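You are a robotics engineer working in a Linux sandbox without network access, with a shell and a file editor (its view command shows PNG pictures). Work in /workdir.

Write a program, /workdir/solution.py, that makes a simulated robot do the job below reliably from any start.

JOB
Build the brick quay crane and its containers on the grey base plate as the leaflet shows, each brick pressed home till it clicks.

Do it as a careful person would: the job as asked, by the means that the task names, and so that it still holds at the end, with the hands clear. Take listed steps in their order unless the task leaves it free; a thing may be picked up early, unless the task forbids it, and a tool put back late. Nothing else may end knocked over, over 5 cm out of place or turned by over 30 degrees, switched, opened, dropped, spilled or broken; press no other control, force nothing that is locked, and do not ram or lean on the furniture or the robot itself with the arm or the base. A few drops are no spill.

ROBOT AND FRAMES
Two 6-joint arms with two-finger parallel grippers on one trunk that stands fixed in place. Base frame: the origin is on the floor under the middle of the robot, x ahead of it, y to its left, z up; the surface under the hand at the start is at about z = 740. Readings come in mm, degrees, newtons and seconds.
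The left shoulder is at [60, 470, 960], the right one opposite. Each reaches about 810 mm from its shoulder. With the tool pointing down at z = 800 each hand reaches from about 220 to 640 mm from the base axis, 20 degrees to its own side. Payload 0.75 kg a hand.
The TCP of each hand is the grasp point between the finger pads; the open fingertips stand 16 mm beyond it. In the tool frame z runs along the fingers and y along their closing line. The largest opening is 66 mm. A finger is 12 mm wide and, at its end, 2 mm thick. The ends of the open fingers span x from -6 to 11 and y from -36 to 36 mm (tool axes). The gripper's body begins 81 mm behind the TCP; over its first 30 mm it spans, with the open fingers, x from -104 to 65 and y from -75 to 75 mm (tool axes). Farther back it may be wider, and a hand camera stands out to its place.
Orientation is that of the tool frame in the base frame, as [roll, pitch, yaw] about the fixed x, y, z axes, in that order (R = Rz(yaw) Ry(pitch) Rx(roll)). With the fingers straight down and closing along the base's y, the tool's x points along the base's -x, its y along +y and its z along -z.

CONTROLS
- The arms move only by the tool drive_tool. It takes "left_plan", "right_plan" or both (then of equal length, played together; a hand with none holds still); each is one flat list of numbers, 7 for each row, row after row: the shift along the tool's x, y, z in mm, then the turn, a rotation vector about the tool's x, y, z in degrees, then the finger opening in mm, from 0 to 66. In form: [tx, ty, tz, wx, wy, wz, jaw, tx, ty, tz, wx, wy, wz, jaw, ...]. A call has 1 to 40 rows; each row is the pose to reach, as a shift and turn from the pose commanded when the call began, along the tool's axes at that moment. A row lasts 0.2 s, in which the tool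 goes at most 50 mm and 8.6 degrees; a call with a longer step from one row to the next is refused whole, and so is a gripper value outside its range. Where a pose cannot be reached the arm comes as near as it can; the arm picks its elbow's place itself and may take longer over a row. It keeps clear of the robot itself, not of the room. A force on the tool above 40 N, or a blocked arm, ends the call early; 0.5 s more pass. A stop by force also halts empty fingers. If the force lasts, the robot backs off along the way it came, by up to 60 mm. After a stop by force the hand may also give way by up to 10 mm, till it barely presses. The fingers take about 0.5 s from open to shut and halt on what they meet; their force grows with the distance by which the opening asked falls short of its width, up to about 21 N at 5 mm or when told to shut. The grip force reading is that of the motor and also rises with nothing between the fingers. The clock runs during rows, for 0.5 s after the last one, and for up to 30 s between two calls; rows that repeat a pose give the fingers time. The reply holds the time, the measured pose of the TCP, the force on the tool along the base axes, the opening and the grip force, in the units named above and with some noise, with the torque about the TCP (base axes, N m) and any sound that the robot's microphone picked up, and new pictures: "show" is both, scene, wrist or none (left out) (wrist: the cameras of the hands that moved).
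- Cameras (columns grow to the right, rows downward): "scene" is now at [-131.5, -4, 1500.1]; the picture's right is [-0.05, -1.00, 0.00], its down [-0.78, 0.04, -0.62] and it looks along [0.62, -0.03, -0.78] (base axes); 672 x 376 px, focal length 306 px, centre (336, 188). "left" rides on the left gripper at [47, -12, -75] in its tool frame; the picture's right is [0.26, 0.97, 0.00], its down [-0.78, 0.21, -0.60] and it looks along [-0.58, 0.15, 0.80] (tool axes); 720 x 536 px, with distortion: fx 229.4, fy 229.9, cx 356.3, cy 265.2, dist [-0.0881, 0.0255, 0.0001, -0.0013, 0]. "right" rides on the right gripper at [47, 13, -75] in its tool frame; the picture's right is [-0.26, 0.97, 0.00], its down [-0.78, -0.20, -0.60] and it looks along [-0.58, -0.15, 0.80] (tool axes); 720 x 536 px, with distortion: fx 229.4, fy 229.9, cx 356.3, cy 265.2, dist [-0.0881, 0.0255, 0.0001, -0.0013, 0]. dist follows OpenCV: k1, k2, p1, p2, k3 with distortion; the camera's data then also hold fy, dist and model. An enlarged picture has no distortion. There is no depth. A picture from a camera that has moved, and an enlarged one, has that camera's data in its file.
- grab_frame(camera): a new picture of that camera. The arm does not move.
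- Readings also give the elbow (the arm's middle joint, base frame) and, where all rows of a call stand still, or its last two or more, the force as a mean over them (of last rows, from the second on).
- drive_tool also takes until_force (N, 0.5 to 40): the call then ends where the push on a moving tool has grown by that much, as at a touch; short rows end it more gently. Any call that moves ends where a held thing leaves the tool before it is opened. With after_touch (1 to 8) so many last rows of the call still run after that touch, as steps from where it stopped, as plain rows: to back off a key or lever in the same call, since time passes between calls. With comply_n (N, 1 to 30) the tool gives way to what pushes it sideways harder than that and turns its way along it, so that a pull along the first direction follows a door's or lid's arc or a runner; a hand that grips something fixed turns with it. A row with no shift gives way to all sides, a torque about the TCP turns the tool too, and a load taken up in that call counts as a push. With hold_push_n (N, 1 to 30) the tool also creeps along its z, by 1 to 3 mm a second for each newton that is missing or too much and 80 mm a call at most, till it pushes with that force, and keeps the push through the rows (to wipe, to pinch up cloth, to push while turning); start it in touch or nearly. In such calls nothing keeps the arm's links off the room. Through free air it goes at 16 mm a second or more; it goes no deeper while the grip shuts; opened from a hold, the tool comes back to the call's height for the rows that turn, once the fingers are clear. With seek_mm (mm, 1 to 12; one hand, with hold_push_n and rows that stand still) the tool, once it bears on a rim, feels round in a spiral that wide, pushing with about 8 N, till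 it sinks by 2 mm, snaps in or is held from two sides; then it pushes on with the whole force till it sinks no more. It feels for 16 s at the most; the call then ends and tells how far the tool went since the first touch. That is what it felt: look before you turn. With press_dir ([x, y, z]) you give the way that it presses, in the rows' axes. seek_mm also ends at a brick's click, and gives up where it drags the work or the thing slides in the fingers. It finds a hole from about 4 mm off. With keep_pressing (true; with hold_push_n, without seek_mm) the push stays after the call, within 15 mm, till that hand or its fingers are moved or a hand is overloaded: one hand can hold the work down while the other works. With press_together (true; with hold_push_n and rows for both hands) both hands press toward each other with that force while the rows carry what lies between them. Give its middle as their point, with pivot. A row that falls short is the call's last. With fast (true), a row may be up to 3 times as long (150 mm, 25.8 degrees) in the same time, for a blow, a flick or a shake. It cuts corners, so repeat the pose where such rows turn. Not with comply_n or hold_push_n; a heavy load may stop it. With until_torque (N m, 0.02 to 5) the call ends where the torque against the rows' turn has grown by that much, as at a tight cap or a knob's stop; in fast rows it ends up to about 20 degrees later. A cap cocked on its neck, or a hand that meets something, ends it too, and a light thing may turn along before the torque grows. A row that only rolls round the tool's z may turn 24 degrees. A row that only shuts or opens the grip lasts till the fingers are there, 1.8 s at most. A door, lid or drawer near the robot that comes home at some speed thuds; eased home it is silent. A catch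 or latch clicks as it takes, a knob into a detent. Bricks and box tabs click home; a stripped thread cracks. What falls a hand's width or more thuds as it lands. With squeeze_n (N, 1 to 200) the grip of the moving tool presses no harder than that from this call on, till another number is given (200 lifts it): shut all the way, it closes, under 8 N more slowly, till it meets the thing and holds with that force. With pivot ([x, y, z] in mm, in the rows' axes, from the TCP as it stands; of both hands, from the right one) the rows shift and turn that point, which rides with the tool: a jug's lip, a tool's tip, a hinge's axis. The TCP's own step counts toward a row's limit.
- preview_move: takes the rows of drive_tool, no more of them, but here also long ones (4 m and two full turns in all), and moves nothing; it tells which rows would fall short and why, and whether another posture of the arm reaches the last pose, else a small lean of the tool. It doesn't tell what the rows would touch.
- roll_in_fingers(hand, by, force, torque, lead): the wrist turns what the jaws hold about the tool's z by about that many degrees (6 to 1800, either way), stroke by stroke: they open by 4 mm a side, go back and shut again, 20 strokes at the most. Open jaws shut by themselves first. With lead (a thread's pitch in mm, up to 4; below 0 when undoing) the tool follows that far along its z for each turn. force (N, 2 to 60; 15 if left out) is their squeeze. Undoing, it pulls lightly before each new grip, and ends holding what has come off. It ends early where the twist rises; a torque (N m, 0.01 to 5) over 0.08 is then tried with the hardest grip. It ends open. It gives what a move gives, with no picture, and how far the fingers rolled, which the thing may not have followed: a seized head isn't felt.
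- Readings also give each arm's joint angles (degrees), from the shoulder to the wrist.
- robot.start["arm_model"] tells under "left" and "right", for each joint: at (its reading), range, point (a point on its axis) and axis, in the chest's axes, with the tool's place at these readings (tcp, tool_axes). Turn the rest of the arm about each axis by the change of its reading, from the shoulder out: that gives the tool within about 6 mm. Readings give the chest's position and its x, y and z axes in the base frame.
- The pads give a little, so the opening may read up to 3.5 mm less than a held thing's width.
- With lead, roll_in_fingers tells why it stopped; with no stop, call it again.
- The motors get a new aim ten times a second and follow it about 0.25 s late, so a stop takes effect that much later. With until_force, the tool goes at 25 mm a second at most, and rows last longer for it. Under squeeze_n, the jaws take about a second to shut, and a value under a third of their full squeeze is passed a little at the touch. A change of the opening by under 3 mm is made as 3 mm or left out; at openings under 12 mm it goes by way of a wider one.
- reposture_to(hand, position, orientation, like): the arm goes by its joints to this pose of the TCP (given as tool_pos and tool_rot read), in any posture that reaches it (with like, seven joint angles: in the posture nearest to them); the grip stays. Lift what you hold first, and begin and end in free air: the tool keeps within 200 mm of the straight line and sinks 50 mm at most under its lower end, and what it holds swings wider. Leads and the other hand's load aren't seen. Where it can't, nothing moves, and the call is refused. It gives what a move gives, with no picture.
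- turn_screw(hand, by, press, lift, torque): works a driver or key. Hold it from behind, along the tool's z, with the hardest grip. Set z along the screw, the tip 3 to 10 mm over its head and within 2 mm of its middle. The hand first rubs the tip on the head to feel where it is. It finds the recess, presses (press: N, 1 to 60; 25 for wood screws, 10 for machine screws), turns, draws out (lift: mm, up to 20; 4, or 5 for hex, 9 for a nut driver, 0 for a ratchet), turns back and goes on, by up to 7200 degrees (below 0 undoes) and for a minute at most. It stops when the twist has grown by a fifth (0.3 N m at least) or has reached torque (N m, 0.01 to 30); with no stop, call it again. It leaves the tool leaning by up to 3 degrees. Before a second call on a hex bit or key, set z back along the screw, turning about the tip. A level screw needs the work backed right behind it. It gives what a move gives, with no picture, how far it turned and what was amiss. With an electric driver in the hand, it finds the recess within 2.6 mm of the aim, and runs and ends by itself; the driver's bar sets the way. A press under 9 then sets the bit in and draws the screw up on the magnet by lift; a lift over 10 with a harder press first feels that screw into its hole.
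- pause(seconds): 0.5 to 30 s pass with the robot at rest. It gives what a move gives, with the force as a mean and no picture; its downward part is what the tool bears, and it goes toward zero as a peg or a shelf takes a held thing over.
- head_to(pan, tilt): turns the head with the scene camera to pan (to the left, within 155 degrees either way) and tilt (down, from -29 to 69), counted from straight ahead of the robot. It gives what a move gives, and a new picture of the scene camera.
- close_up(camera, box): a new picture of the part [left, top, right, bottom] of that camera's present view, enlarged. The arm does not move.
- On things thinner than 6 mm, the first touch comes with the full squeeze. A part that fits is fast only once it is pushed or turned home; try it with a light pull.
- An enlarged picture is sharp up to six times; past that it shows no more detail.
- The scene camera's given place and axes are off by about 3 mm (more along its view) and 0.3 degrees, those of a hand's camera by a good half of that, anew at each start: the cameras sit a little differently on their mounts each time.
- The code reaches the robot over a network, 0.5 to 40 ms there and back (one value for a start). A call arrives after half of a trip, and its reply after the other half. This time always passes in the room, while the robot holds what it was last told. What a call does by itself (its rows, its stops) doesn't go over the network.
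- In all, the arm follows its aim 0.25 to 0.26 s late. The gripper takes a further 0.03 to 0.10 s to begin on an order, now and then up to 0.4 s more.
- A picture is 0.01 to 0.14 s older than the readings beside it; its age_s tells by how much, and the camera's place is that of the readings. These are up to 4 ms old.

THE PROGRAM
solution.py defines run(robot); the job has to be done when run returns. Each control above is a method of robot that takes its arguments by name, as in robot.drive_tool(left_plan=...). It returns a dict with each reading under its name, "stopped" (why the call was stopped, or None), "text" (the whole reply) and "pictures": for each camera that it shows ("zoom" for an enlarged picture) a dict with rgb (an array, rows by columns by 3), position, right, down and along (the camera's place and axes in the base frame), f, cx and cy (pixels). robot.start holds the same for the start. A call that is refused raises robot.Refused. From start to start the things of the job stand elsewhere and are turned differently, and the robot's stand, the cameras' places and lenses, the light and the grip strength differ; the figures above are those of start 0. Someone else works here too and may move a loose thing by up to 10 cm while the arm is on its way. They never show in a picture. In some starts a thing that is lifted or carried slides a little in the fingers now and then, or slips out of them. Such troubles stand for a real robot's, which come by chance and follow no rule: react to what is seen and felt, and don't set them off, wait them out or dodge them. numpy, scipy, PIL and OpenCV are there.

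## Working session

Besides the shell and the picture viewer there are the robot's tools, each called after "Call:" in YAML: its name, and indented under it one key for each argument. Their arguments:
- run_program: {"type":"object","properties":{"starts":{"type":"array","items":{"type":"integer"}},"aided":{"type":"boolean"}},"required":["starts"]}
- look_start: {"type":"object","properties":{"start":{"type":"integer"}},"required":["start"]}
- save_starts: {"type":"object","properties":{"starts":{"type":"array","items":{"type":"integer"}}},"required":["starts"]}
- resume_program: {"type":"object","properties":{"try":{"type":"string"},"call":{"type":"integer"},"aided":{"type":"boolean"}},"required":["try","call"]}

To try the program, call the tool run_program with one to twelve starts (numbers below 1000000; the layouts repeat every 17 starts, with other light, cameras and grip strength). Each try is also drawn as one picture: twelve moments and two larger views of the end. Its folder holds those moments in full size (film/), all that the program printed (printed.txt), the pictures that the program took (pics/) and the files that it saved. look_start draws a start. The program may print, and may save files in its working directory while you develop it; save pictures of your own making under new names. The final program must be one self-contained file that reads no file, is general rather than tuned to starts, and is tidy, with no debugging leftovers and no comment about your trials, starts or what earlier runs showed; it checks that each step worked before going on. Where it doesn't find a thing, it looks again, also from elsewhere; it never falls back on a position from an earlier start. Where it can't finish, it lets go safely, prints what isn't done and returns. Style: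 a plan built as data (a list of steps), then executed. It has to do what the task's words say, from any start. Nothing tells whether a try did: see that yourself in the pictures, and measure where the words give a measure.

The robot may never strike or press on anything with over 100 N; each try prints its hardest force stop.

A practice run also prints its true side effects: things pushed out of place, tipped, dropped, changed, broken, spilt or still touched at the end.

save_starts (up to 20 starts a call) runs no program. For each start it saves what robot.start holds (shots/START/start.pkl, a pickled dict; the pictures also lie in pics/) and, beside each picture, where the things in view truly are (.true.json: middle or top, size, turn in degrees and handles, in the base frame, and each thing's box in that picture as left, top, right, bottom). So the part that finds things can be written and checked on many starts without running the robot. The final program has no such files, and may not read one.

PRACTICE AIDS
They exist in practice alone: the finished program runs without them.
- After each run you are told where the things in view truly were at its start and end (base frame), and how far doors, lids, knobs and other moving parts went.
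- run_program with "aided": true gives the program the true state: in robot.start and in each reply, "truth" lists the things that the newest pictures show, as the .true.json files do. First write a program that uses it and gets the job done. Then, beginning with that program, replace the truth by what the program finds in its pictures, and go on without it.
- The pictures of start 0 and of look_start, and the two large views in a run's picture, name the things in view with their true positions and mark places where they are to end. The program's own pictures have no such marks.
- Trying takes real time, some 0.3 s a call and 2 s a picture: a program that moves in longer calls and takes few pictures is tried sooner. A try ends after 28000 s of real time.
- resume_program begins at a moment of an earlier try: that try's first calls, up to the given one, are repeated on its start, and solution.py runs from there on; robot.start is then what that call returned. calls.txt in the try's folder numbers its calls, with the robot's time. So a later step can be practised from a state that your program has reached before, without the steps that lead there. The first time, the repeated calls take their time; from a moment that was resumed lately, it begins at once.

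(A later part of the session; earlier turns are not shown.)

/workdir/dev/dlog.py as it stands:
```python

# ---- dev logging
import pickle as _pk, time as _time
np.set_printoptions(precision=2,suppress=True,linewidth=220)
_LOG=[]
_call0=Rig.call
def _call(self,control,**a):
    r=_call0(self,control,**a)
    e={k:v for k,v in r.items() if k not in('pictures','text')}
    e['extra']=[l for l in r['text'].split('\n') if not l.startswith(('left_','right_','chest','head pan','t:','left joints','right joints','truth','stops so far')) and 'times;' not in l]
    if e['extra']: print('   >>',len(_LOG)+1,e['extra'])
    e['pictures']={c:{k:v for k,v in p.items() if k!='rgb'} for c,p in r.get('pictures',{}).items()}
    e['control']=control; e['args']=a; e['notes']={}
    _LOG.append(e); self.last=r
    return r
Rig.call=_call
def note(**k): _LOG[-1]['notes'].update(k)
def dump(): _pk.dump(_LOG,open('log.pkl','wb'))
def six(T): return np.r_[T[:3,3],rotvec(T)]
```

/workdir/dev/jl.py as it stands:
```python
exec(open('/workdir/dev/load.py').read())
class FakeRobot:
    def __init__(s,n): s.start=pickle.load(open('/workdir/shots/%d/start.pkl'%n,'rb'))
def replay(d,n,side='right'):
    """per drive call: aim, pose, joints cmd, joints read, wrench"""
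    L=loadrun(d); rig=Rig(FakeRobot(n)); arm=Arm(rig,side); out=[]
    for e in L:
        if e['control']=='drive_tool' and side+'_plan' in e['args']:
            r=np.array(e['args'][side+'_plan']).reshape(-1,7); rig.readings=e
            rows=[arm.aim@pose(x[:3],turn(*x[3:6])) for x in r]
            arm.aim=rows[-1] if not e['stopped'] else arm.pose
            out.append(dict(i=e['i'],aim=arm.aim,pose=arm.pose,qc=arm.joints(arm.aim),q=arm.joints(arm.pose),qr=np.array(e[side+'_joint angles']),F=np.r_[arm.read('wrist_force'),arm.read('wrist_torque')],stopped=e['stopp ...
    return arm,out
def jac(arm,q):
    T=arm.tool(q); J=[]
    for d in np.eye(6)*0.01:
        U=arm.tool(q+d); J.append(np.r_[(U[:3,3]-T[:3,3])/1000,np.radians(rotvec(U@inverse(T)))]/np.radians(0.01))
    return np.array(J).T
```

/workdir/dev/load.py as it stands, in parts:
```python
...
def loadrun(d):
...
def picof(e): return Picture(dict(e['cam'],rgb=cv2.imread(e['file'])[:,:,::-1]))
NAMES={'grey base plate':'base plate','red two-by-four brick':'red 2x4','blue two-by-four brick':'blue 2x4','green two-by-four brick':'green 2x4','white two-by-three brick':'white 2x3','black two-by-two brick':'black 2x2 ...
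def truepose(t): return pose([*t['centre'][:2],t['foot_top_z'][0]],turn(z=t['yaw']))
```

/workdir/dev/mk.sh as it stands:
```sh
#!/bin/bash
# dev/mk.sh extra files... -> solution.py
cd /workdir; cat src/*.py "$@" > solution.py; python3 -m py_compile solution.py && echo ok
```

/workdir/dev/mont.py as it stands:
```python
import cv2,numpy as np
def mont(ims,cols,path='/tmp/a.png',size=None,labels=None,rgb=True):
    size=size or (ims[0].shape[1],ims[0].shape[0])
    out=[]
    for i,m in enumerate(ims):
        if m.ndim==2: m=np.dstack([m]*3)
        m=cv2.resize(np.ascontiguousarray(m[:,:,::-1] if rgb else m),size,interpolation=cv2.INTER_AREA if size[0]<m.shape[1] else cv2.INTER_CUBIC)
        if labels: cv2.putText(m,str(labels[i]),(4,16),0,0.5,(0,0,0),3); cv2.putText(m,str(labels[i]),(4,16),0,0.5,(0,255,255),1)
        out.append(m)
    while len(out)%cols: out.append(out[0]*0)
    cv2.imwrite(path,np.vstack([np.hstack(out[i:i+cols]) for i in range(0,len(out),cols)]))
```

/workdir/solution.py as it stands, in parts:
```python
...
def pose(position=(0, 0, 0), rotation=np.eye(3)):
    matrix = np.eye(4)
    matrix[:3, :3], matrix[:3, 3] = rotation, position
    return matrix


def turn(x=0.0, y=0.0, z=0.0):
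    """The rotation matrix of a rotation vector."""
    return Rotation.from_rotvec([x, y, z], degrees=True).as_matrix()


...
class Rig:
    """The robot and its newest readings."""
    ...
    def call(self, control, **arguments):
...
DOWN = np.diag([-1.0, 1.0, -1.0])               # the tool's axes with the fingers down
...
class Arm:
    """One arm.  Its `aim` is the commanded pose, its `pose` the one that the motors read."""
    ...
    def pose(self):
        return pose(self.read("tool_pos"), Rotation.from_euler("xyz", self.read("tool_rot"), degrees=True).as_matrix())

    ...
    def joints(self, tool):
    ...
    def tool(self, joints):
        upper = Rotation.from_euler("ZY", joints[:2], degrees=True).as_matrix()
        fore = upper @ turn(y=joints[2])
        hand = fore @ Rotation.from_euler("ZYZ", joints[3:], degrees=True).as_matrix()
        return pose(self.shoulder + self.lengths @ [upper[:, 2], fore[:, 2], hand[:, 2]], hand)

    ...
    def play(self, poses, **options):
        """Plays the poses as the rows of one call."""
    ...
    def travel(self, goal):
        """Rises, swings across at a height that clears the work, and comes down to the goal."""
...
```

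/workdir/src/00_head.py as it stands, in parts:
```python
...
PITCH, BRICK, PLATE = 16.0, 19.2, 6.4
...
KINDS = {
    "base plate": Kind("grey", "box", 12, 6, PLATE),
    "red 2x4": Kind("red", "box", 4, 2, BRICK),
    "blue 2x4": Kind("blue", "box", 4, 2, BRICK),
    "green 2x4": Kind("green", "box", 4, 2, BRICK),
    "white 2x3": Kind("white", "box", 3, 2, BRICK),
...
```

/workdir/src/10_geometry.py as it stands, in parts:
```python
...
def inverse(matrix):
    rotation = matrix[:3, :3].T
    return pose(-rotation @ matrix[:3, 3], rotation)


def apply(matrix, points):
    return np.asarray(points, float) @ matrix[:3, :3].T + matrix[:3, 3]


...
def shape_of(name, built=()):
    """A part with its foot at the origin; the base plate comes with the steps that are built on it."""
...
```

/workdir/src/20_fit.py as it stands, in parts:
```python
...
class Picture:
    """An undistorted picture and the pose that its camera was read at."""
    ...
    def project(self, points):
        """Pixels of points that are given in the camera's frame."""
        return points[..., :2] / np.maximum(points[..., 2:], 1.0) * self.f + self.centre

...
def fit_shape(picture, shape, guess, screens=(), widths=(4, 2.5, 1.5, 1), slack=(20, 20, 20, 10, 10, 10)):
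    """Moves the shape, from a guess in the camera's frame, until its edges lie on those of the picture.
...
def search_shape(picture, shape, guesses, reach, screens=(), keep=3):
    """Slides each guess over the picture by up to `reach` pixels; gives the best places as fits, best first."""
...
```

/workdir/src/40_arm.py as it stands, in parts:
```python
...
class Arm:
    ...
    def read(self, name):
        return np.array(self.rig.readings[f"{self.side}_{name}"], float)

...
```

```bash
cd /workdir && cat > dev/e8.py <<'EOF'
def run(robot):
    rig=Rig(robot); arm=Arm(rig,'right'); rng=np.random.default_rng(0)
    try:
        Arm(rig,'left').travel(pose([330,470,1090],DOWN))
        G=pose([380,-200,950],turn(z=60)@DOWN)
        rig.call('reposture_to',hand='right',position=G[:3,3].tolist(),orientation=Rotation.from_matrix(G[:3,:3]).as_euler('xyz',degrees=True).tolist()); arm.aim=G
        def ramp(a,b,n): return [a+(b-a)*k/n for k in range(1,n+1)]
        def go(Q): arm.play([arm.tool(q) for q in Q]); return arm.joints(arm.pose)
        E=np.eye(6); out=[]
        for reach,z,az in ((450,830,45),(570,830,55)):
            G=pose(arm.shoulder*(1,1,0)+turn(z=az)@[reach,0,z],turn(z=90)@DOWN); arm.travel(G); q0=arm.joints(G); Ra=turn(z=-az)
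            for mode in ('plain','shoulder','slowsh','roll','shdither','degauss'):
                R=[]
                for k in range(7):
                    qa=arm.joints(arm.aim); qc=q0+rng.uniform(-1,1,6)*[.3,0,.6,.6,.6,.6]
                    if mode=='plain': Q=ramp(qa,qc,3)+[qc]
                    if mode=='shoulder': Q=ramp(qa,qc-3*E[1],2)+ramp(qc-3*E[1],qc,3)
                    if mode=='slowsh': Q=ramp(qa,qc-4*E[1],4)+ramp(qc-4*E[1],qc,12)
                    if mode=='roll': Q=ramp(qa,qc,2)+[qc+a*E[5] for a in (2,0,-2,0,2,0,-2,0,1,0)]
                    if mode=='shdither': Q=ramp(qa,qc,1)+[qc-a*E[1] for a in (2.5,2.5,0,0)*3]
                    if mode=='degauss': Q=ramp(qa,qc,1)+[qc+a*s*np.array([.4,1.3,.8,.7,.7,.7]) for a in (1,.8,.6,.4,.2) for s in (1,1,-.9,-.9)]+[qc]
                    q=go(Q); qq=qc.copy(); qq[1]=q[1]
                    d=Ra@(arm.pose[:3,3]-arm.tool(qc)[:3,3]); R.append(np.r_[q-qc,d[0]-d[2]*130/reach,d[1],d[2]])
                R=np.array(R); print(reach,mode); print(R); out.append('%d %-9s mean %s sd %s'%(reach,mode,R[1:].mean(0),R[1:].std(0,ddof=1)))
        print(' \n'*1500+'\n'.join(out))
    finally: dump()
EOF
dev/mk.sh dev/dlog.py dev/e8.py; sed -i "s/' \\\\n'\*1500/'.'*1200+'\\\\n'/" dev/e8.py; dev/mk.sh dev/dlog.py dev/e8.py; tail -2 solution.py
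```

```text
ok
ok
        print('.'*1200+'\n'+'\n'.join(out))
    finally: dump()
```

Call:
run_program:
  starts: [14,3]
  aided: true

```text
start 14: the program ran to its end; ended at 262 s after 89 calls; force stops 0; side effects: none; picture: runs/013_start14/film.png
truly, at the start (base frame, mm): grey base plate middle [446.0, -224.0, 745.0], turned 92.0 degrees; red two-by-four brick middle [628.0, -478.0, 752.0], turned 62.0 degrees; blue two-by-four brick middle [357.0, -230.0, 752.0], turned -89.0 degrees; black round brick middle [599.0, 93.0, 752.0], turned 145.0 degrees; black two-by-two brick middle [545.0, -100.0, 752.0], turned 107.0 degrees; black two-by-two brick middle [468.0, -480.0, 752.0], turned -132.0 degrees; green two-by-four brick middle [356.0, 42.0, 752.0], turned 83.0 degrees; white two-by-three brick middle [411.0, 120.0, 752.0], turned 56.0 degrees; yellow two-by-two brick middle [457.0, 213.0, 752.0], turned 44.0 degrees; yellow two-by-two brick middle [559.0, -457.0, 752.0], turned -41.0 degrees; yellow two-by-two brick middle [537.0, -323.0, 752.0], turned -77.0 degrees; yellow two-by-two brick middle [604.0, -285.0, 752.0], turned 142.0 degrees; yellow two-by-ten building plate middle [472.0, 44.0, 745.0], turned -92.0 degrees; blue two-by-two brick middle [386.0, -515.0, 752.0], turned -150.0 degrees; red two-by-two brick middle [545.0, 11.0, 752.0], turned -1.0 degrees; clear blue two-by-two brick middle [493.0, -555.0, 752.0], turned 130.0 degrees
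truly, at the end (base frame, mm): grey base plate middle [457.0, -279.0, 745.0], turned 92.0 degrees; red two-by-four brick middle [628.0, -478.0, 752.0], turned 62.0 degrees; blue two-by-four brick middle [357.0, -230.0, 752.0], turned -89.0 degrees; black round brick middle [599.0, 93.0, 752.0], turned 145.0 degrees; black two-by-two brick middle [545.0, -100.0, 752.0], turned 107.0 degrees; black two-by-two brick middle [468.0, -480.0, 752.0], turned -132.0 degrees; green two-by-four brick middle [356.0, 42.0, 752.0], turned 83.0 degrees; white two-by-three brick middle [411.0, 120.0, 752.0], turned 56.0 degrees; yellow two-by-two brick middle [457.0, 213.0, 752.0], turned 44.0 degrees; yellow two-by-ten building plate middle [472.0, 44.0, 745.0], turned -92.0 degrees; blue two-by-two brick middle [386.0, -515.0, 752.0], turned -150.0 degrees; red two-by-two brick middle [545.0, 11.0, 752.0], turned -1.0 degrees; clear blue two-by-two brick middle [493.0, -555.0, 752.0], turned 130.0 degrees; blue two-by-two sloped brick middle [391.0, -80.0, 752.0], turned 89.0 degrees; orange round brick middle [303.0, -120.0, 752.0], turned -52.0 degrees; black round brick middle [353.0, -158.0, 752.0], turned -23.0 degrees
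..............................................................................................................................................................................................................................................................................................................................................................................................................................................................................................................................................................................................................................................................................................................................................................................................................................................................................................................................................................................................................................
450 plain     mean [-0.12  0.41  0.28  0.14 -0.09 -0.15 -1.11 -0.56 -4.41] sd [0.11 0.07 0.26 0.19 0.18 0.17 1.87 0.95 1.53]
450 shoulder  mean [ 0.02  0.23  0.4  -0.13 -0.05 -0.01 -1.9  -0.19 -3.55] sd [0.09 0.07 0.22 0.09 0.04 0.13 1.1  0.9  1.12]
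450 slowsh    mean [ 0.01  0.25  0.41 -0.08 -0.18  0.08 -1.51 -0.19 -3.72] sd [0.14 0.07 0.18 0.1  0.14 0.18 0.81 0.81 0.48]
450 roll      mean [-0.01  0.53  0.37 -0.01  0.07  0.27 -2.15 -0.1  -5.73] sd [0.12 0.07 0.2  0.07 0.18 0.29 1.41 0.97 0.88]
450 shdither  mean [-0.    0.23  0.36 -0.09  0.03  0.04 -1.97 -0.29 -3.4 ] sd [0.13 0.1  0.19 0.1  0.12 0.1  0.97 0.97 1.21]
450 degauss   mean [ 0.01  1.09  0.27 -0.05 -0.03 -0.07 -1.42 -0.05 -9.71] sd [0.06 0.07 0.1  0.08 0.18 0.2  1.07 0.57 0.68]
570 plain     mean [-0.06  0.69  0.36  0.03  0.2  -0.01 -2.   -0.53 -8.61] sd [0.1  0.05 0.22 0.2  0.26 0.18 1.05 1.61 1.35]
570 shoulder  mean [-0.02  0.49  0.35 -0.03  0.14  0.03 -1.72 -0.28 -6.67] sd [0.13 0.13 0.2  0.06 0.14 0.12 0.77 1.11 1.46]
570 slowsh    mean [ 0.08  0.47  0.4   0.04  0.02 -0.01 -1.5   0.87 -6.68] sd [0.13 0.16 0.16 0.04 0.16 0.09 0.67 1.2  1.76]
570 roll      mean [-0.02  0.78  0.27 -0.04  0.11  0.19 -1.4  -0.33 -9.08] sd [0.06 0.05 0.12 0.06 0.17 0.11 0.38 0.73 0.39]
570 shdither  mean [-0.01  0.51  0.17 -0.01  0.07 -0.05 -0.87 -0.18 -5.88] sd [0.13 0.26 0.34 0.07 0.32 0.14 0.92 1.15 1.66]
570 degauss   mean [  0.     1.33   0.45  -0.07  -0.13  -0.03  -1.32  -0.21 -15.53] sd [0.04 0.19 0.22 0.06 0.2  0.15 0.44 0.58 1.54]

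start 3: the program ran to its end; ended at 259 s after 88 calls; force stops 0; side effects: none; picture: runs/013_start3/film.png
truly, at the start (base frame, mm): grey base plate middle [405.0, -143.0, 745.0], turned 90.0 degrees; red two-by-four brick middle [520.0, -290.0, 752.0], turned 83.0 degrees; blue two-by-four brick middle [308.0, -212.0, 752.0], turned -76.0 degrees; black round brick middle [554.0, -181.0, 752.0], turned 3.0 degrees; black two-by-two brick middle [567.0, -123.0, 752.0], turned 176.0 degrees; black two-by-two brick middle [489.0, -122.0, 752.0], turned 2.0 degrees; green two-by-four brick middle [327.0, 234.0, 752.0], turned 45.0 degrees; white two-by-three brick middle [286.0, 53.0, 752.0], turned 90.0 degrees; yellow two-by-two brick middle [572.0, 133.0, 752.0], turned 29.0 degrees; yellow two-by-two brick middle [360.0, -317.0, 752.0], turned 36.0 degrees; yellow two-by-two brick middle [300.0, -82.0, 752.0], turned 47.0 degrees; yellow two-by-two brick middle [390.0, -455.0, 752.0], turned 38.0 degrees; yellow two-by-ten building plate middle [401.0, 54.0, 745.0], turned 160.0 degrees; blue two-by-two brick middle [437.0, -353.0, 752.0], turned -89.0 degrees; red two-by-two brick middle [526.0, 75.0, 752.0], turned -154.0 degrees; clear blue two-by-two brick middle [511.0, -205.0, 752.0], turned -86.0 degrees
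truly, at the end (base frame, mm): grey base plate middle [405.0, -143.0, 745.0], turned 90.0 degrees; red two-by-four brick middle [520.0, -290.0, 752.0], turned 83.0 degrees; blue two-by-four brick middle [308.0, -212.0, 752.0], turned -76.0 degrees; black two-by-two brick middle [567.0, -123.0, 752.0], turned 176.0 degrees; black two-by-two brick middle [489.0, -122.0, 752.0], turned 2.0 degrees; green two-by-four brick middle [327.0, 234.0, 752.0], turned 45.0 degrees; white two-by-three brick middle [286.0, 53.0, 752.0], turned 90.0 degrees; yellow two-by-two brick middle [572.0, 133.0, 752.0], turned 29.0 degrees; yellow two-by-two brick middle [360.0, -317.0, 752.0], turned 36.0 degrees; yellow two-by-two brick middle [300.0, -82.0, 752.0], turned 47.0 degrees; yellow two-by-two brick middle [390.0, -455.0, 752.0], turned 38.0 degrees; yellow two-by-ten building plate middle [401.0, 54.0, 745.0], turned 160.0 degrees; blue two-by-two brick middle [437.0, -353.0, 752.0], turned -89.0 degrees; red two-by-two brick middle [526.0, 75.0, 752.0], turned -154.0 degrees; clear blue two-by-two brick middle [511.0, -205.0, 752.0], turned -86.0 degrees; blue two-by-two sloped brick middle [494.0, -22.0, 752.0], turned 92.0 degrees
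.....................................................................................................................................................................................................................................................................................................................................................................................................................................................................................................................................................................................................................................................................................................................................................................................................................................................................................................................................................................................................................
450 plain     mean [-0.04  0.5   0.14  0.04  0.2  -0.06 -1.43 -0.23 -4.55] sd [0.12 0.09 0.22 0.22 0.18 0.12 1.59 0.65 1.14]
450 shoulder  mean [ 0.    0.23  0.44 -0.08  0.01  0.05 -2.32 -0.22 -3.77] sd [0.04 0.16 0.21 0.05 0.15 0.07 1.14 0.47 0.84]
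450 slowsh    mean [-0.04  0.24  0.49 -0.01 -0.15 -0.01 -2.03 -0.35 -4.03] sd [0.14 0.05 0.13 0.03 0.15 0.17 0.54 1.07 0.55]
450 roll      mean [-0.01  0.67  0.25 -0.04  0.11  0.2  -1.7  -0.16 -6.34] sd [0.1  0.02 0.12 0.11 0.15 0.24 0.44 0.94 0.68]
450 shdither  mean [ 0.04  0.38  0.38 -0.02 -0.12 -0.06 -1.55  0.25 -4.6 ] sd [0.05 0.18 0.3  0.09 0.12 0.1  1.18 0.53 0.44]
450 degauss   mean [ 0.01  1.08  0.21 -0.06  0.03  0.02 -1.3  -0.08 -9.35] sd [0.14 0.27 0.23 0.08 0.09 0.12 1.12 0.93 1.94]
570 plain     mean [ -0.03   0.93   0.24  -0.05   0.13   0.07  -1.37  -0.49 -10.4 ] sd [0.11 0.07 0.34 0.2  0.24 0.13 0.63 1.65 1.41]
570 shoulder  mean [ 0.02  0.64  0.19  0.03  0.19  0.   -1.38  0.27 -7.29] sd [0.12 0.33 0.5  0.09 0.36 0.09 0.63 0.95 1.74]
570 slowsh    mean [ 0.09  0.4   0.55  0.03 -0.07  0.04 -1.71  1.   -6.76] sd [0.13 0.21 0.3  0.05 0.26 0.11 0.32 1.49 1.39]
570 roll      mean [-0.04  1.    0.02  0.02  0.36  0.25 -1.43 -0.31 -9.99] sd [0.12 0.09 0.32 0.11 0.23 0.19 0.39 1.04 1.91]
570 shdither  mean [-0.06  0.4   0.51  0.03 -0.07 -0.11 -1.54 -0.53 -6.53] sd [0.12 0.33 0.63 0.02 0.39 0.18 1.07 1.16 2.75]
570 degauss   mean [  0.11   1.38   0.17  -0.1    0.2   -0.05  -1.45   0.79 -14.53] sd [0.08 0.47 0.87 0.06 0.49 0.1  1.38 0.88 1.71]
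```

```bash
cd /workdir && python3 -c "
exec(open('dev/jl.py').read())
img=np.full((900,1500,3),255,np.uint8)
for r,n in enumerate((14,3)):
    L=loadrun('013_start%d'%n); rig=Rig(FakeRobot(n)); arm=Arm(rig,'right'); O=[]
    for e in L:
        if e['control']=='reposture_to': arm.aim=pose([380,-200,950],turn(z=60)@DOWN)
        elif 'right_plan' in e['args']:
            x=np.array(e['args']['right_plan']).reshape(-1,7)[-1]; rig.readings=e; arm.aim=arm.aim@pose(x[:3],turn(*x[3:6]))
            O.append((arm.joints(arm.aim),arm.joints(arm.pose)))
    O=np.array(O[1:43]); C=O[:,0]-np.median(O[:,0],0); Q=O[:,1]-np.median(O[:,0],0)
    cols=[(0,0,0),(255,0,0),(255,150,0),(0,160,0),(200,0,200),(0,0,255)]
    for c,(j,s) in enumerate(((0,400),(2,200),(4,200))):
        ox,oy=250+500*c,225+450*r; cv2.line(img,(ox-200,oy+200),(ox+200,oy-200),(200,200,200))
        for k in range(42): cv2.circle(img,(int(ox+C[k,j]*s),int(oy-Q[k,j]*s)),5,cols[k//7],-1)
cv2.imwrite('/tmp/a.png',img)
"
```

```text
(no output)
```

View /tmp/a.png

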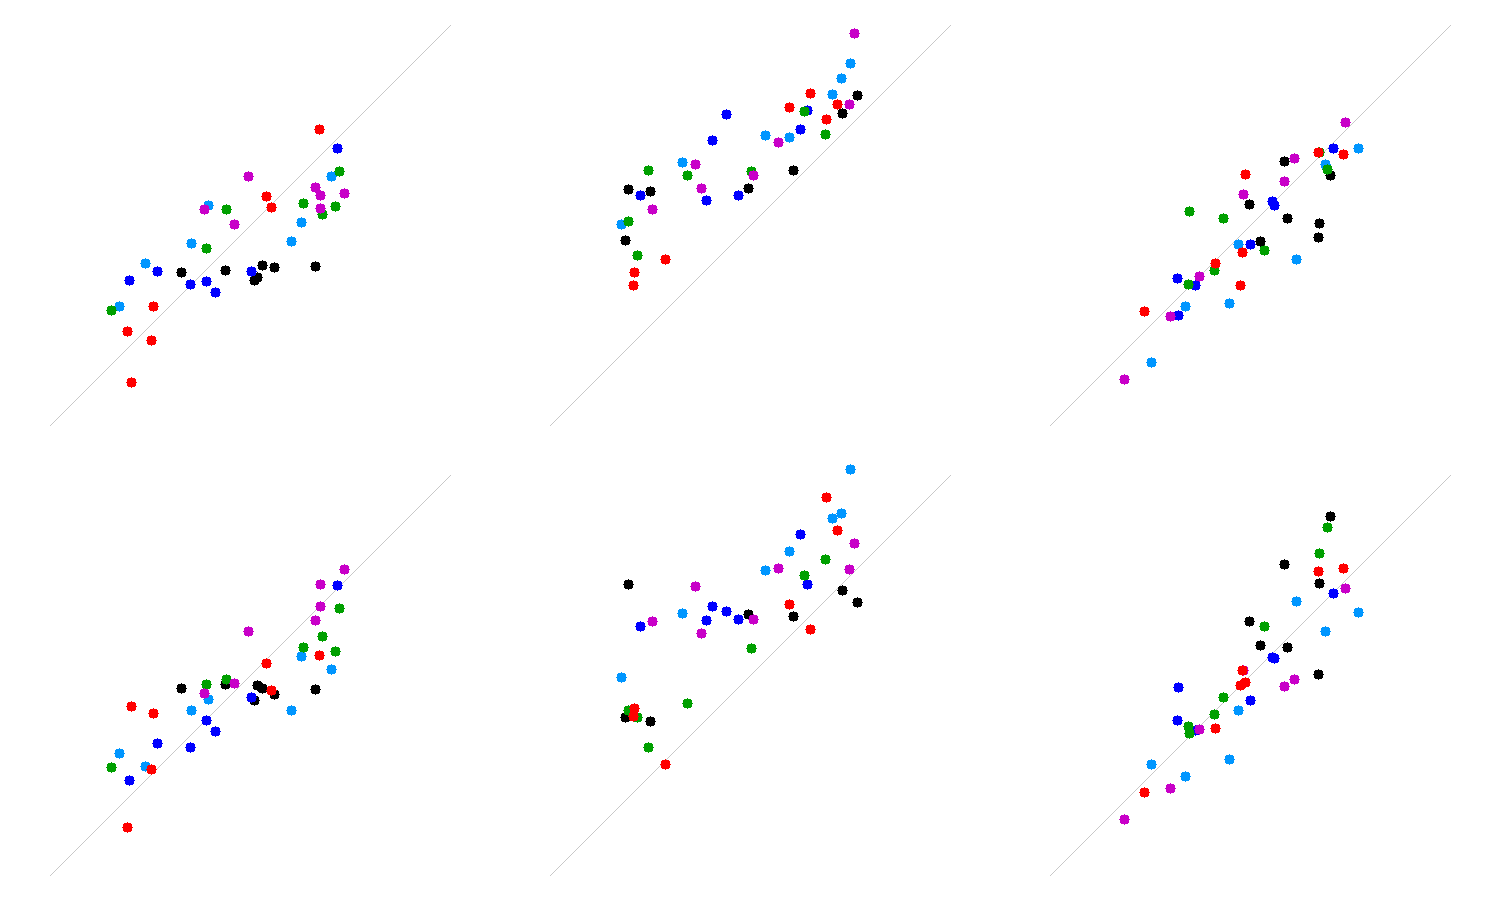

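```bash
cd /workdir
cat > src/30_survey.py <<'EOF'
# ---------------------------------------------------------------------------------------------- finding the parts

SURVEY_FOCUS = 1300.0


def stitch(wide, tiles):
    """One large picture from close-ups of a wide one, each brought to the wide one's exposure."""
    size = (wide.size * (2.92, 1.95)).astype(int)
    rgb = np.zeros((size[1], size[0], 3), np.uint8)

    def laid_out(picture, image):
        scale = SURVEY_FOCUS / picture.f
        return cv2.warpAffine(image, np.c_[np.eye(2) * scale, size / 2 - scale * picture.centre], tuple(size))

    reference = laid_out(wide, wide.rgb)
    for tile in tiles:
        inside = laid_out(tile, np.full(tile.rgb.shape[:2], 255, np.uint8)) == 255
        values = laid_out(tile, tile.rgb)[inside]
        gain = np.median((reference[inside][::20] + 1.0) / (values[::20] + 1.0), axis=0)
        rgb[inside] = np.clip(values * gain, 0, 255)
    right, down, along, position = wide.pose[:3].T
    return Picture(dict(rgb=rgb, f=SURVEY_FOCUS, cx=size[0] / 2, cy=size[1] / 2,
                        right=right, down=down, along=along, position=position))


EOF
cat >> dev/load.py <<'EOF'
NAMES.update({'white two-by-two building plate':'white roof','orange round brick':'orange lamp'})
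def mosaic(d):
    L=loadrun(d); w=[e for e in L if 'wide' in e['notes']][0]
    return stitch(picof(w),[picof(e) for e in L if 'scan' in e['notes']][:6]),w['notes'].get('things') or w.get('truth')
EOF
python3 -c "
exec(open('dev/load.py').read())
t=time.time(); P=[mosaic('011_start%d'%n)[0] for n in (11,7,9,1,3,6)]; print(time.time()-t)
mont([p.rgb for p in P],2,size=(981,366))
"
```

```text
2.8926591873168945
```

View /tmp/a.png

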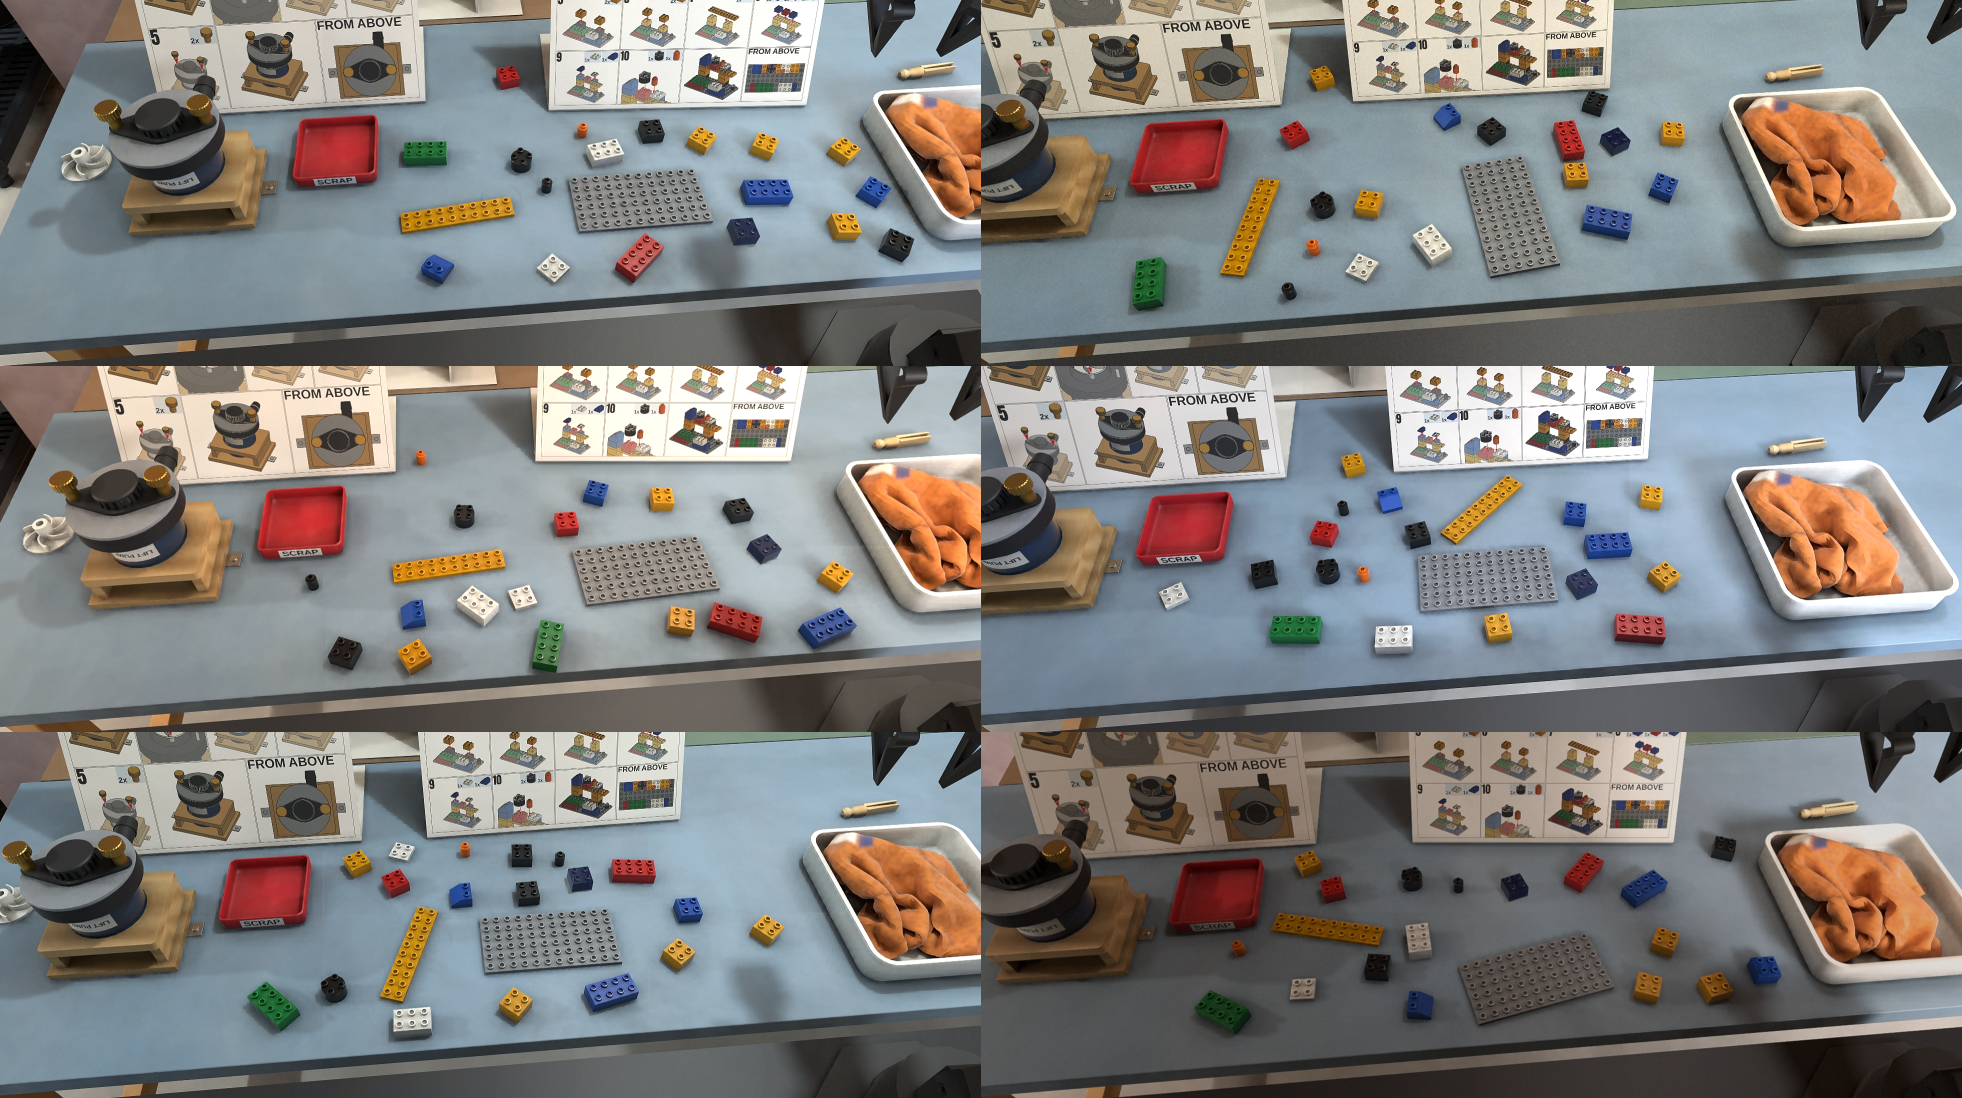

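```bash
cd /workdir && cat > dev/t8.py <<'EOF'
exec(open('/workdir/dev/load.py').read())
C={}; ims=[]
for n in (0,1,3,5,6,7,8,9,11):
    p,T=mosaic('011_start%d'%n)
    g=np.sqrt(sum((cv2.Sobel(cv2.GaussianBlur(p.tone,(0,0),1.0),-1,*o)**2).sum(2) for o in ((1,0),(0,1))))/8/p.level
    calm=cv2.erode((g<0.022).astype(np.uint8),np.ones((5,5)))
    k,lab,st,_=cv2.connectedComponentsWithStats(calm,connectivity=4); m=lab==1+st[1:,4].argmax()
    lg=np.log(cv2.GaussianBlur(p.rgb.astype(np.float32),(0,0),1.2)+10)
    mm=m[::8,::8].astype(np.float32); ref=cv2.GaussianBlur(lg[::8,::8]*mm[...,None],(0,0),9)/(cv2.GaussianBlur(mm,(0,0),9)[...,None]+1e-9); ref=cv2.resize(ref,tuple(p.size))
    rel=lg-ref; D=[]
    for t in T:
        if t['name'] not in NAMES: continue
        name=NAMES[t['name']]; sh=shape_of(name); G=inverse(p.pose)@truepose(t)
        f=max([fit_shape(p,sh,c.pose,widths=(2,1.2,1),slack=(20,20,.3,.3,.3,10)) for c in search_shape(p,sh,[G],24,keep=2)],key=lambda f:f.score)
        mask=np.zeros(p.size[::-1],np.uint8); cv2.fillConvexPoly(mask,cv2.convexHull(p.project(apply(f.pose,sh.hulls[0])).round().astype(np.int32)),1)
        r=rel[cv2.erode(mask,np.ones((3,3)))>0]; x=np.c_[r[:,1],r[:,0]-r[:,1],r[:,2]-r[:,1]]
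        C.setdefault(KINDS[name].colour,[]).append(np.r_[np.median(x,0),x.std(0),f.score]); D.append((p.pose@f.pose)[:3,3]-truepose(t)[:3,3])
    print(n,'table',np.median(p.rgb[m],0),'err',np.mean(D,0),np.std(D,0))
    im=p.rgb.copy(); im[m]=im[m]*.5+np.array([0,100,0]); ims.append(im)
for c,v in C.items(): v=np.array(v); print('%-7s'%c,'mean',v.mean(0),'min',v.min(0)[[0,1,2,6]],'max',v.max(0)[:3])
mont([ims[i] for i in (0,3,4,6,7,8)],2,size=(981,366))
EOF
python3 dev/t8.py
```

```text
0 table [132. 146. 163.] err [ 3.88 -1.99  2.91] [0.31 0.42 0.33]
1 table [135. 155. 174.] err [1.18 0.09 0.73] [0.41 0.59 0.36]
3 table [137. 159. 172.] err [-1.55  6.22 -1.73] [0.39 0.99 0.36]
5 table [115. 140. 159.] err [-0.42  3.51 -0.84] [0.88 0.44 0.78]
6 table [86. 87. 88.] err [-2.68 -0.78 -1.88] [0.52 1.37 0.51]
7 table [138. 155. 162.] err [7.71 3.5  5.71] [0.37 0.39 0.49]
8 table [149. 169. 178.] err [0.39 1.09 0.07] [1.39 0.55 0.99]
9 table [150. 158. 160.] err [-1.05  0.99 -1.02] [0.44 0.91 0.54]
11 table [134. 150. 159.] err [4.81 6.52 3.08] [0.32 1.3  0.37]
grey    mean [-0.2   0.1  -0.06  0.19  0.01  0.01  0.79] min [-0.22  0.1  -0.07  0.71] max [-0.17  0.11 -0.05]
red     mean [-1.13  1.19 -0.12  0.28  0.22  0.06  0.79] min [-1.34  0.79 -0.15  0.72] max [-0.58  1.41 -0.09]
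blue    mean [-0.74 -0.27  0.5   0.26  0.1   0.08  0.79] min [-0.88 -0.44  0.35  0.72] max [-0.53 -0.08  0.59]
black   mean [-1.25  0.07 -0.04  0.26  0.06  0.04  0.77] min [-1.39  0.   -0.09  0.68] max [-0.98  0.16  0.01]
green   mean [-0.35 -0.72 -0.64  0.21  0.16  0.13  0.82] min [-0.44 -0.82 -0.7   0.75] max [-0.27 -0.38 -0.48]
white   mean [ 0.25  0.12 -0.12  0.24  0.02  0.02  0.79] min [ 0.12  0.1  -0.13  0.68] max [ 0.3   0.14 -0.09]
yellow  mean [-0.2   0.44 -1.22  0.22  0.05  0.3   0.81] min [-0.34  0.37 -1.9   0.67] max [-0.04  0.5  -0.75]
clear   mean [-1.13 -0.01  0.28  0.21  0.06  0.09  0.68] min [-1.34 -0.02  0.22  0.63] max [-0.95  0.01  0.34]
```

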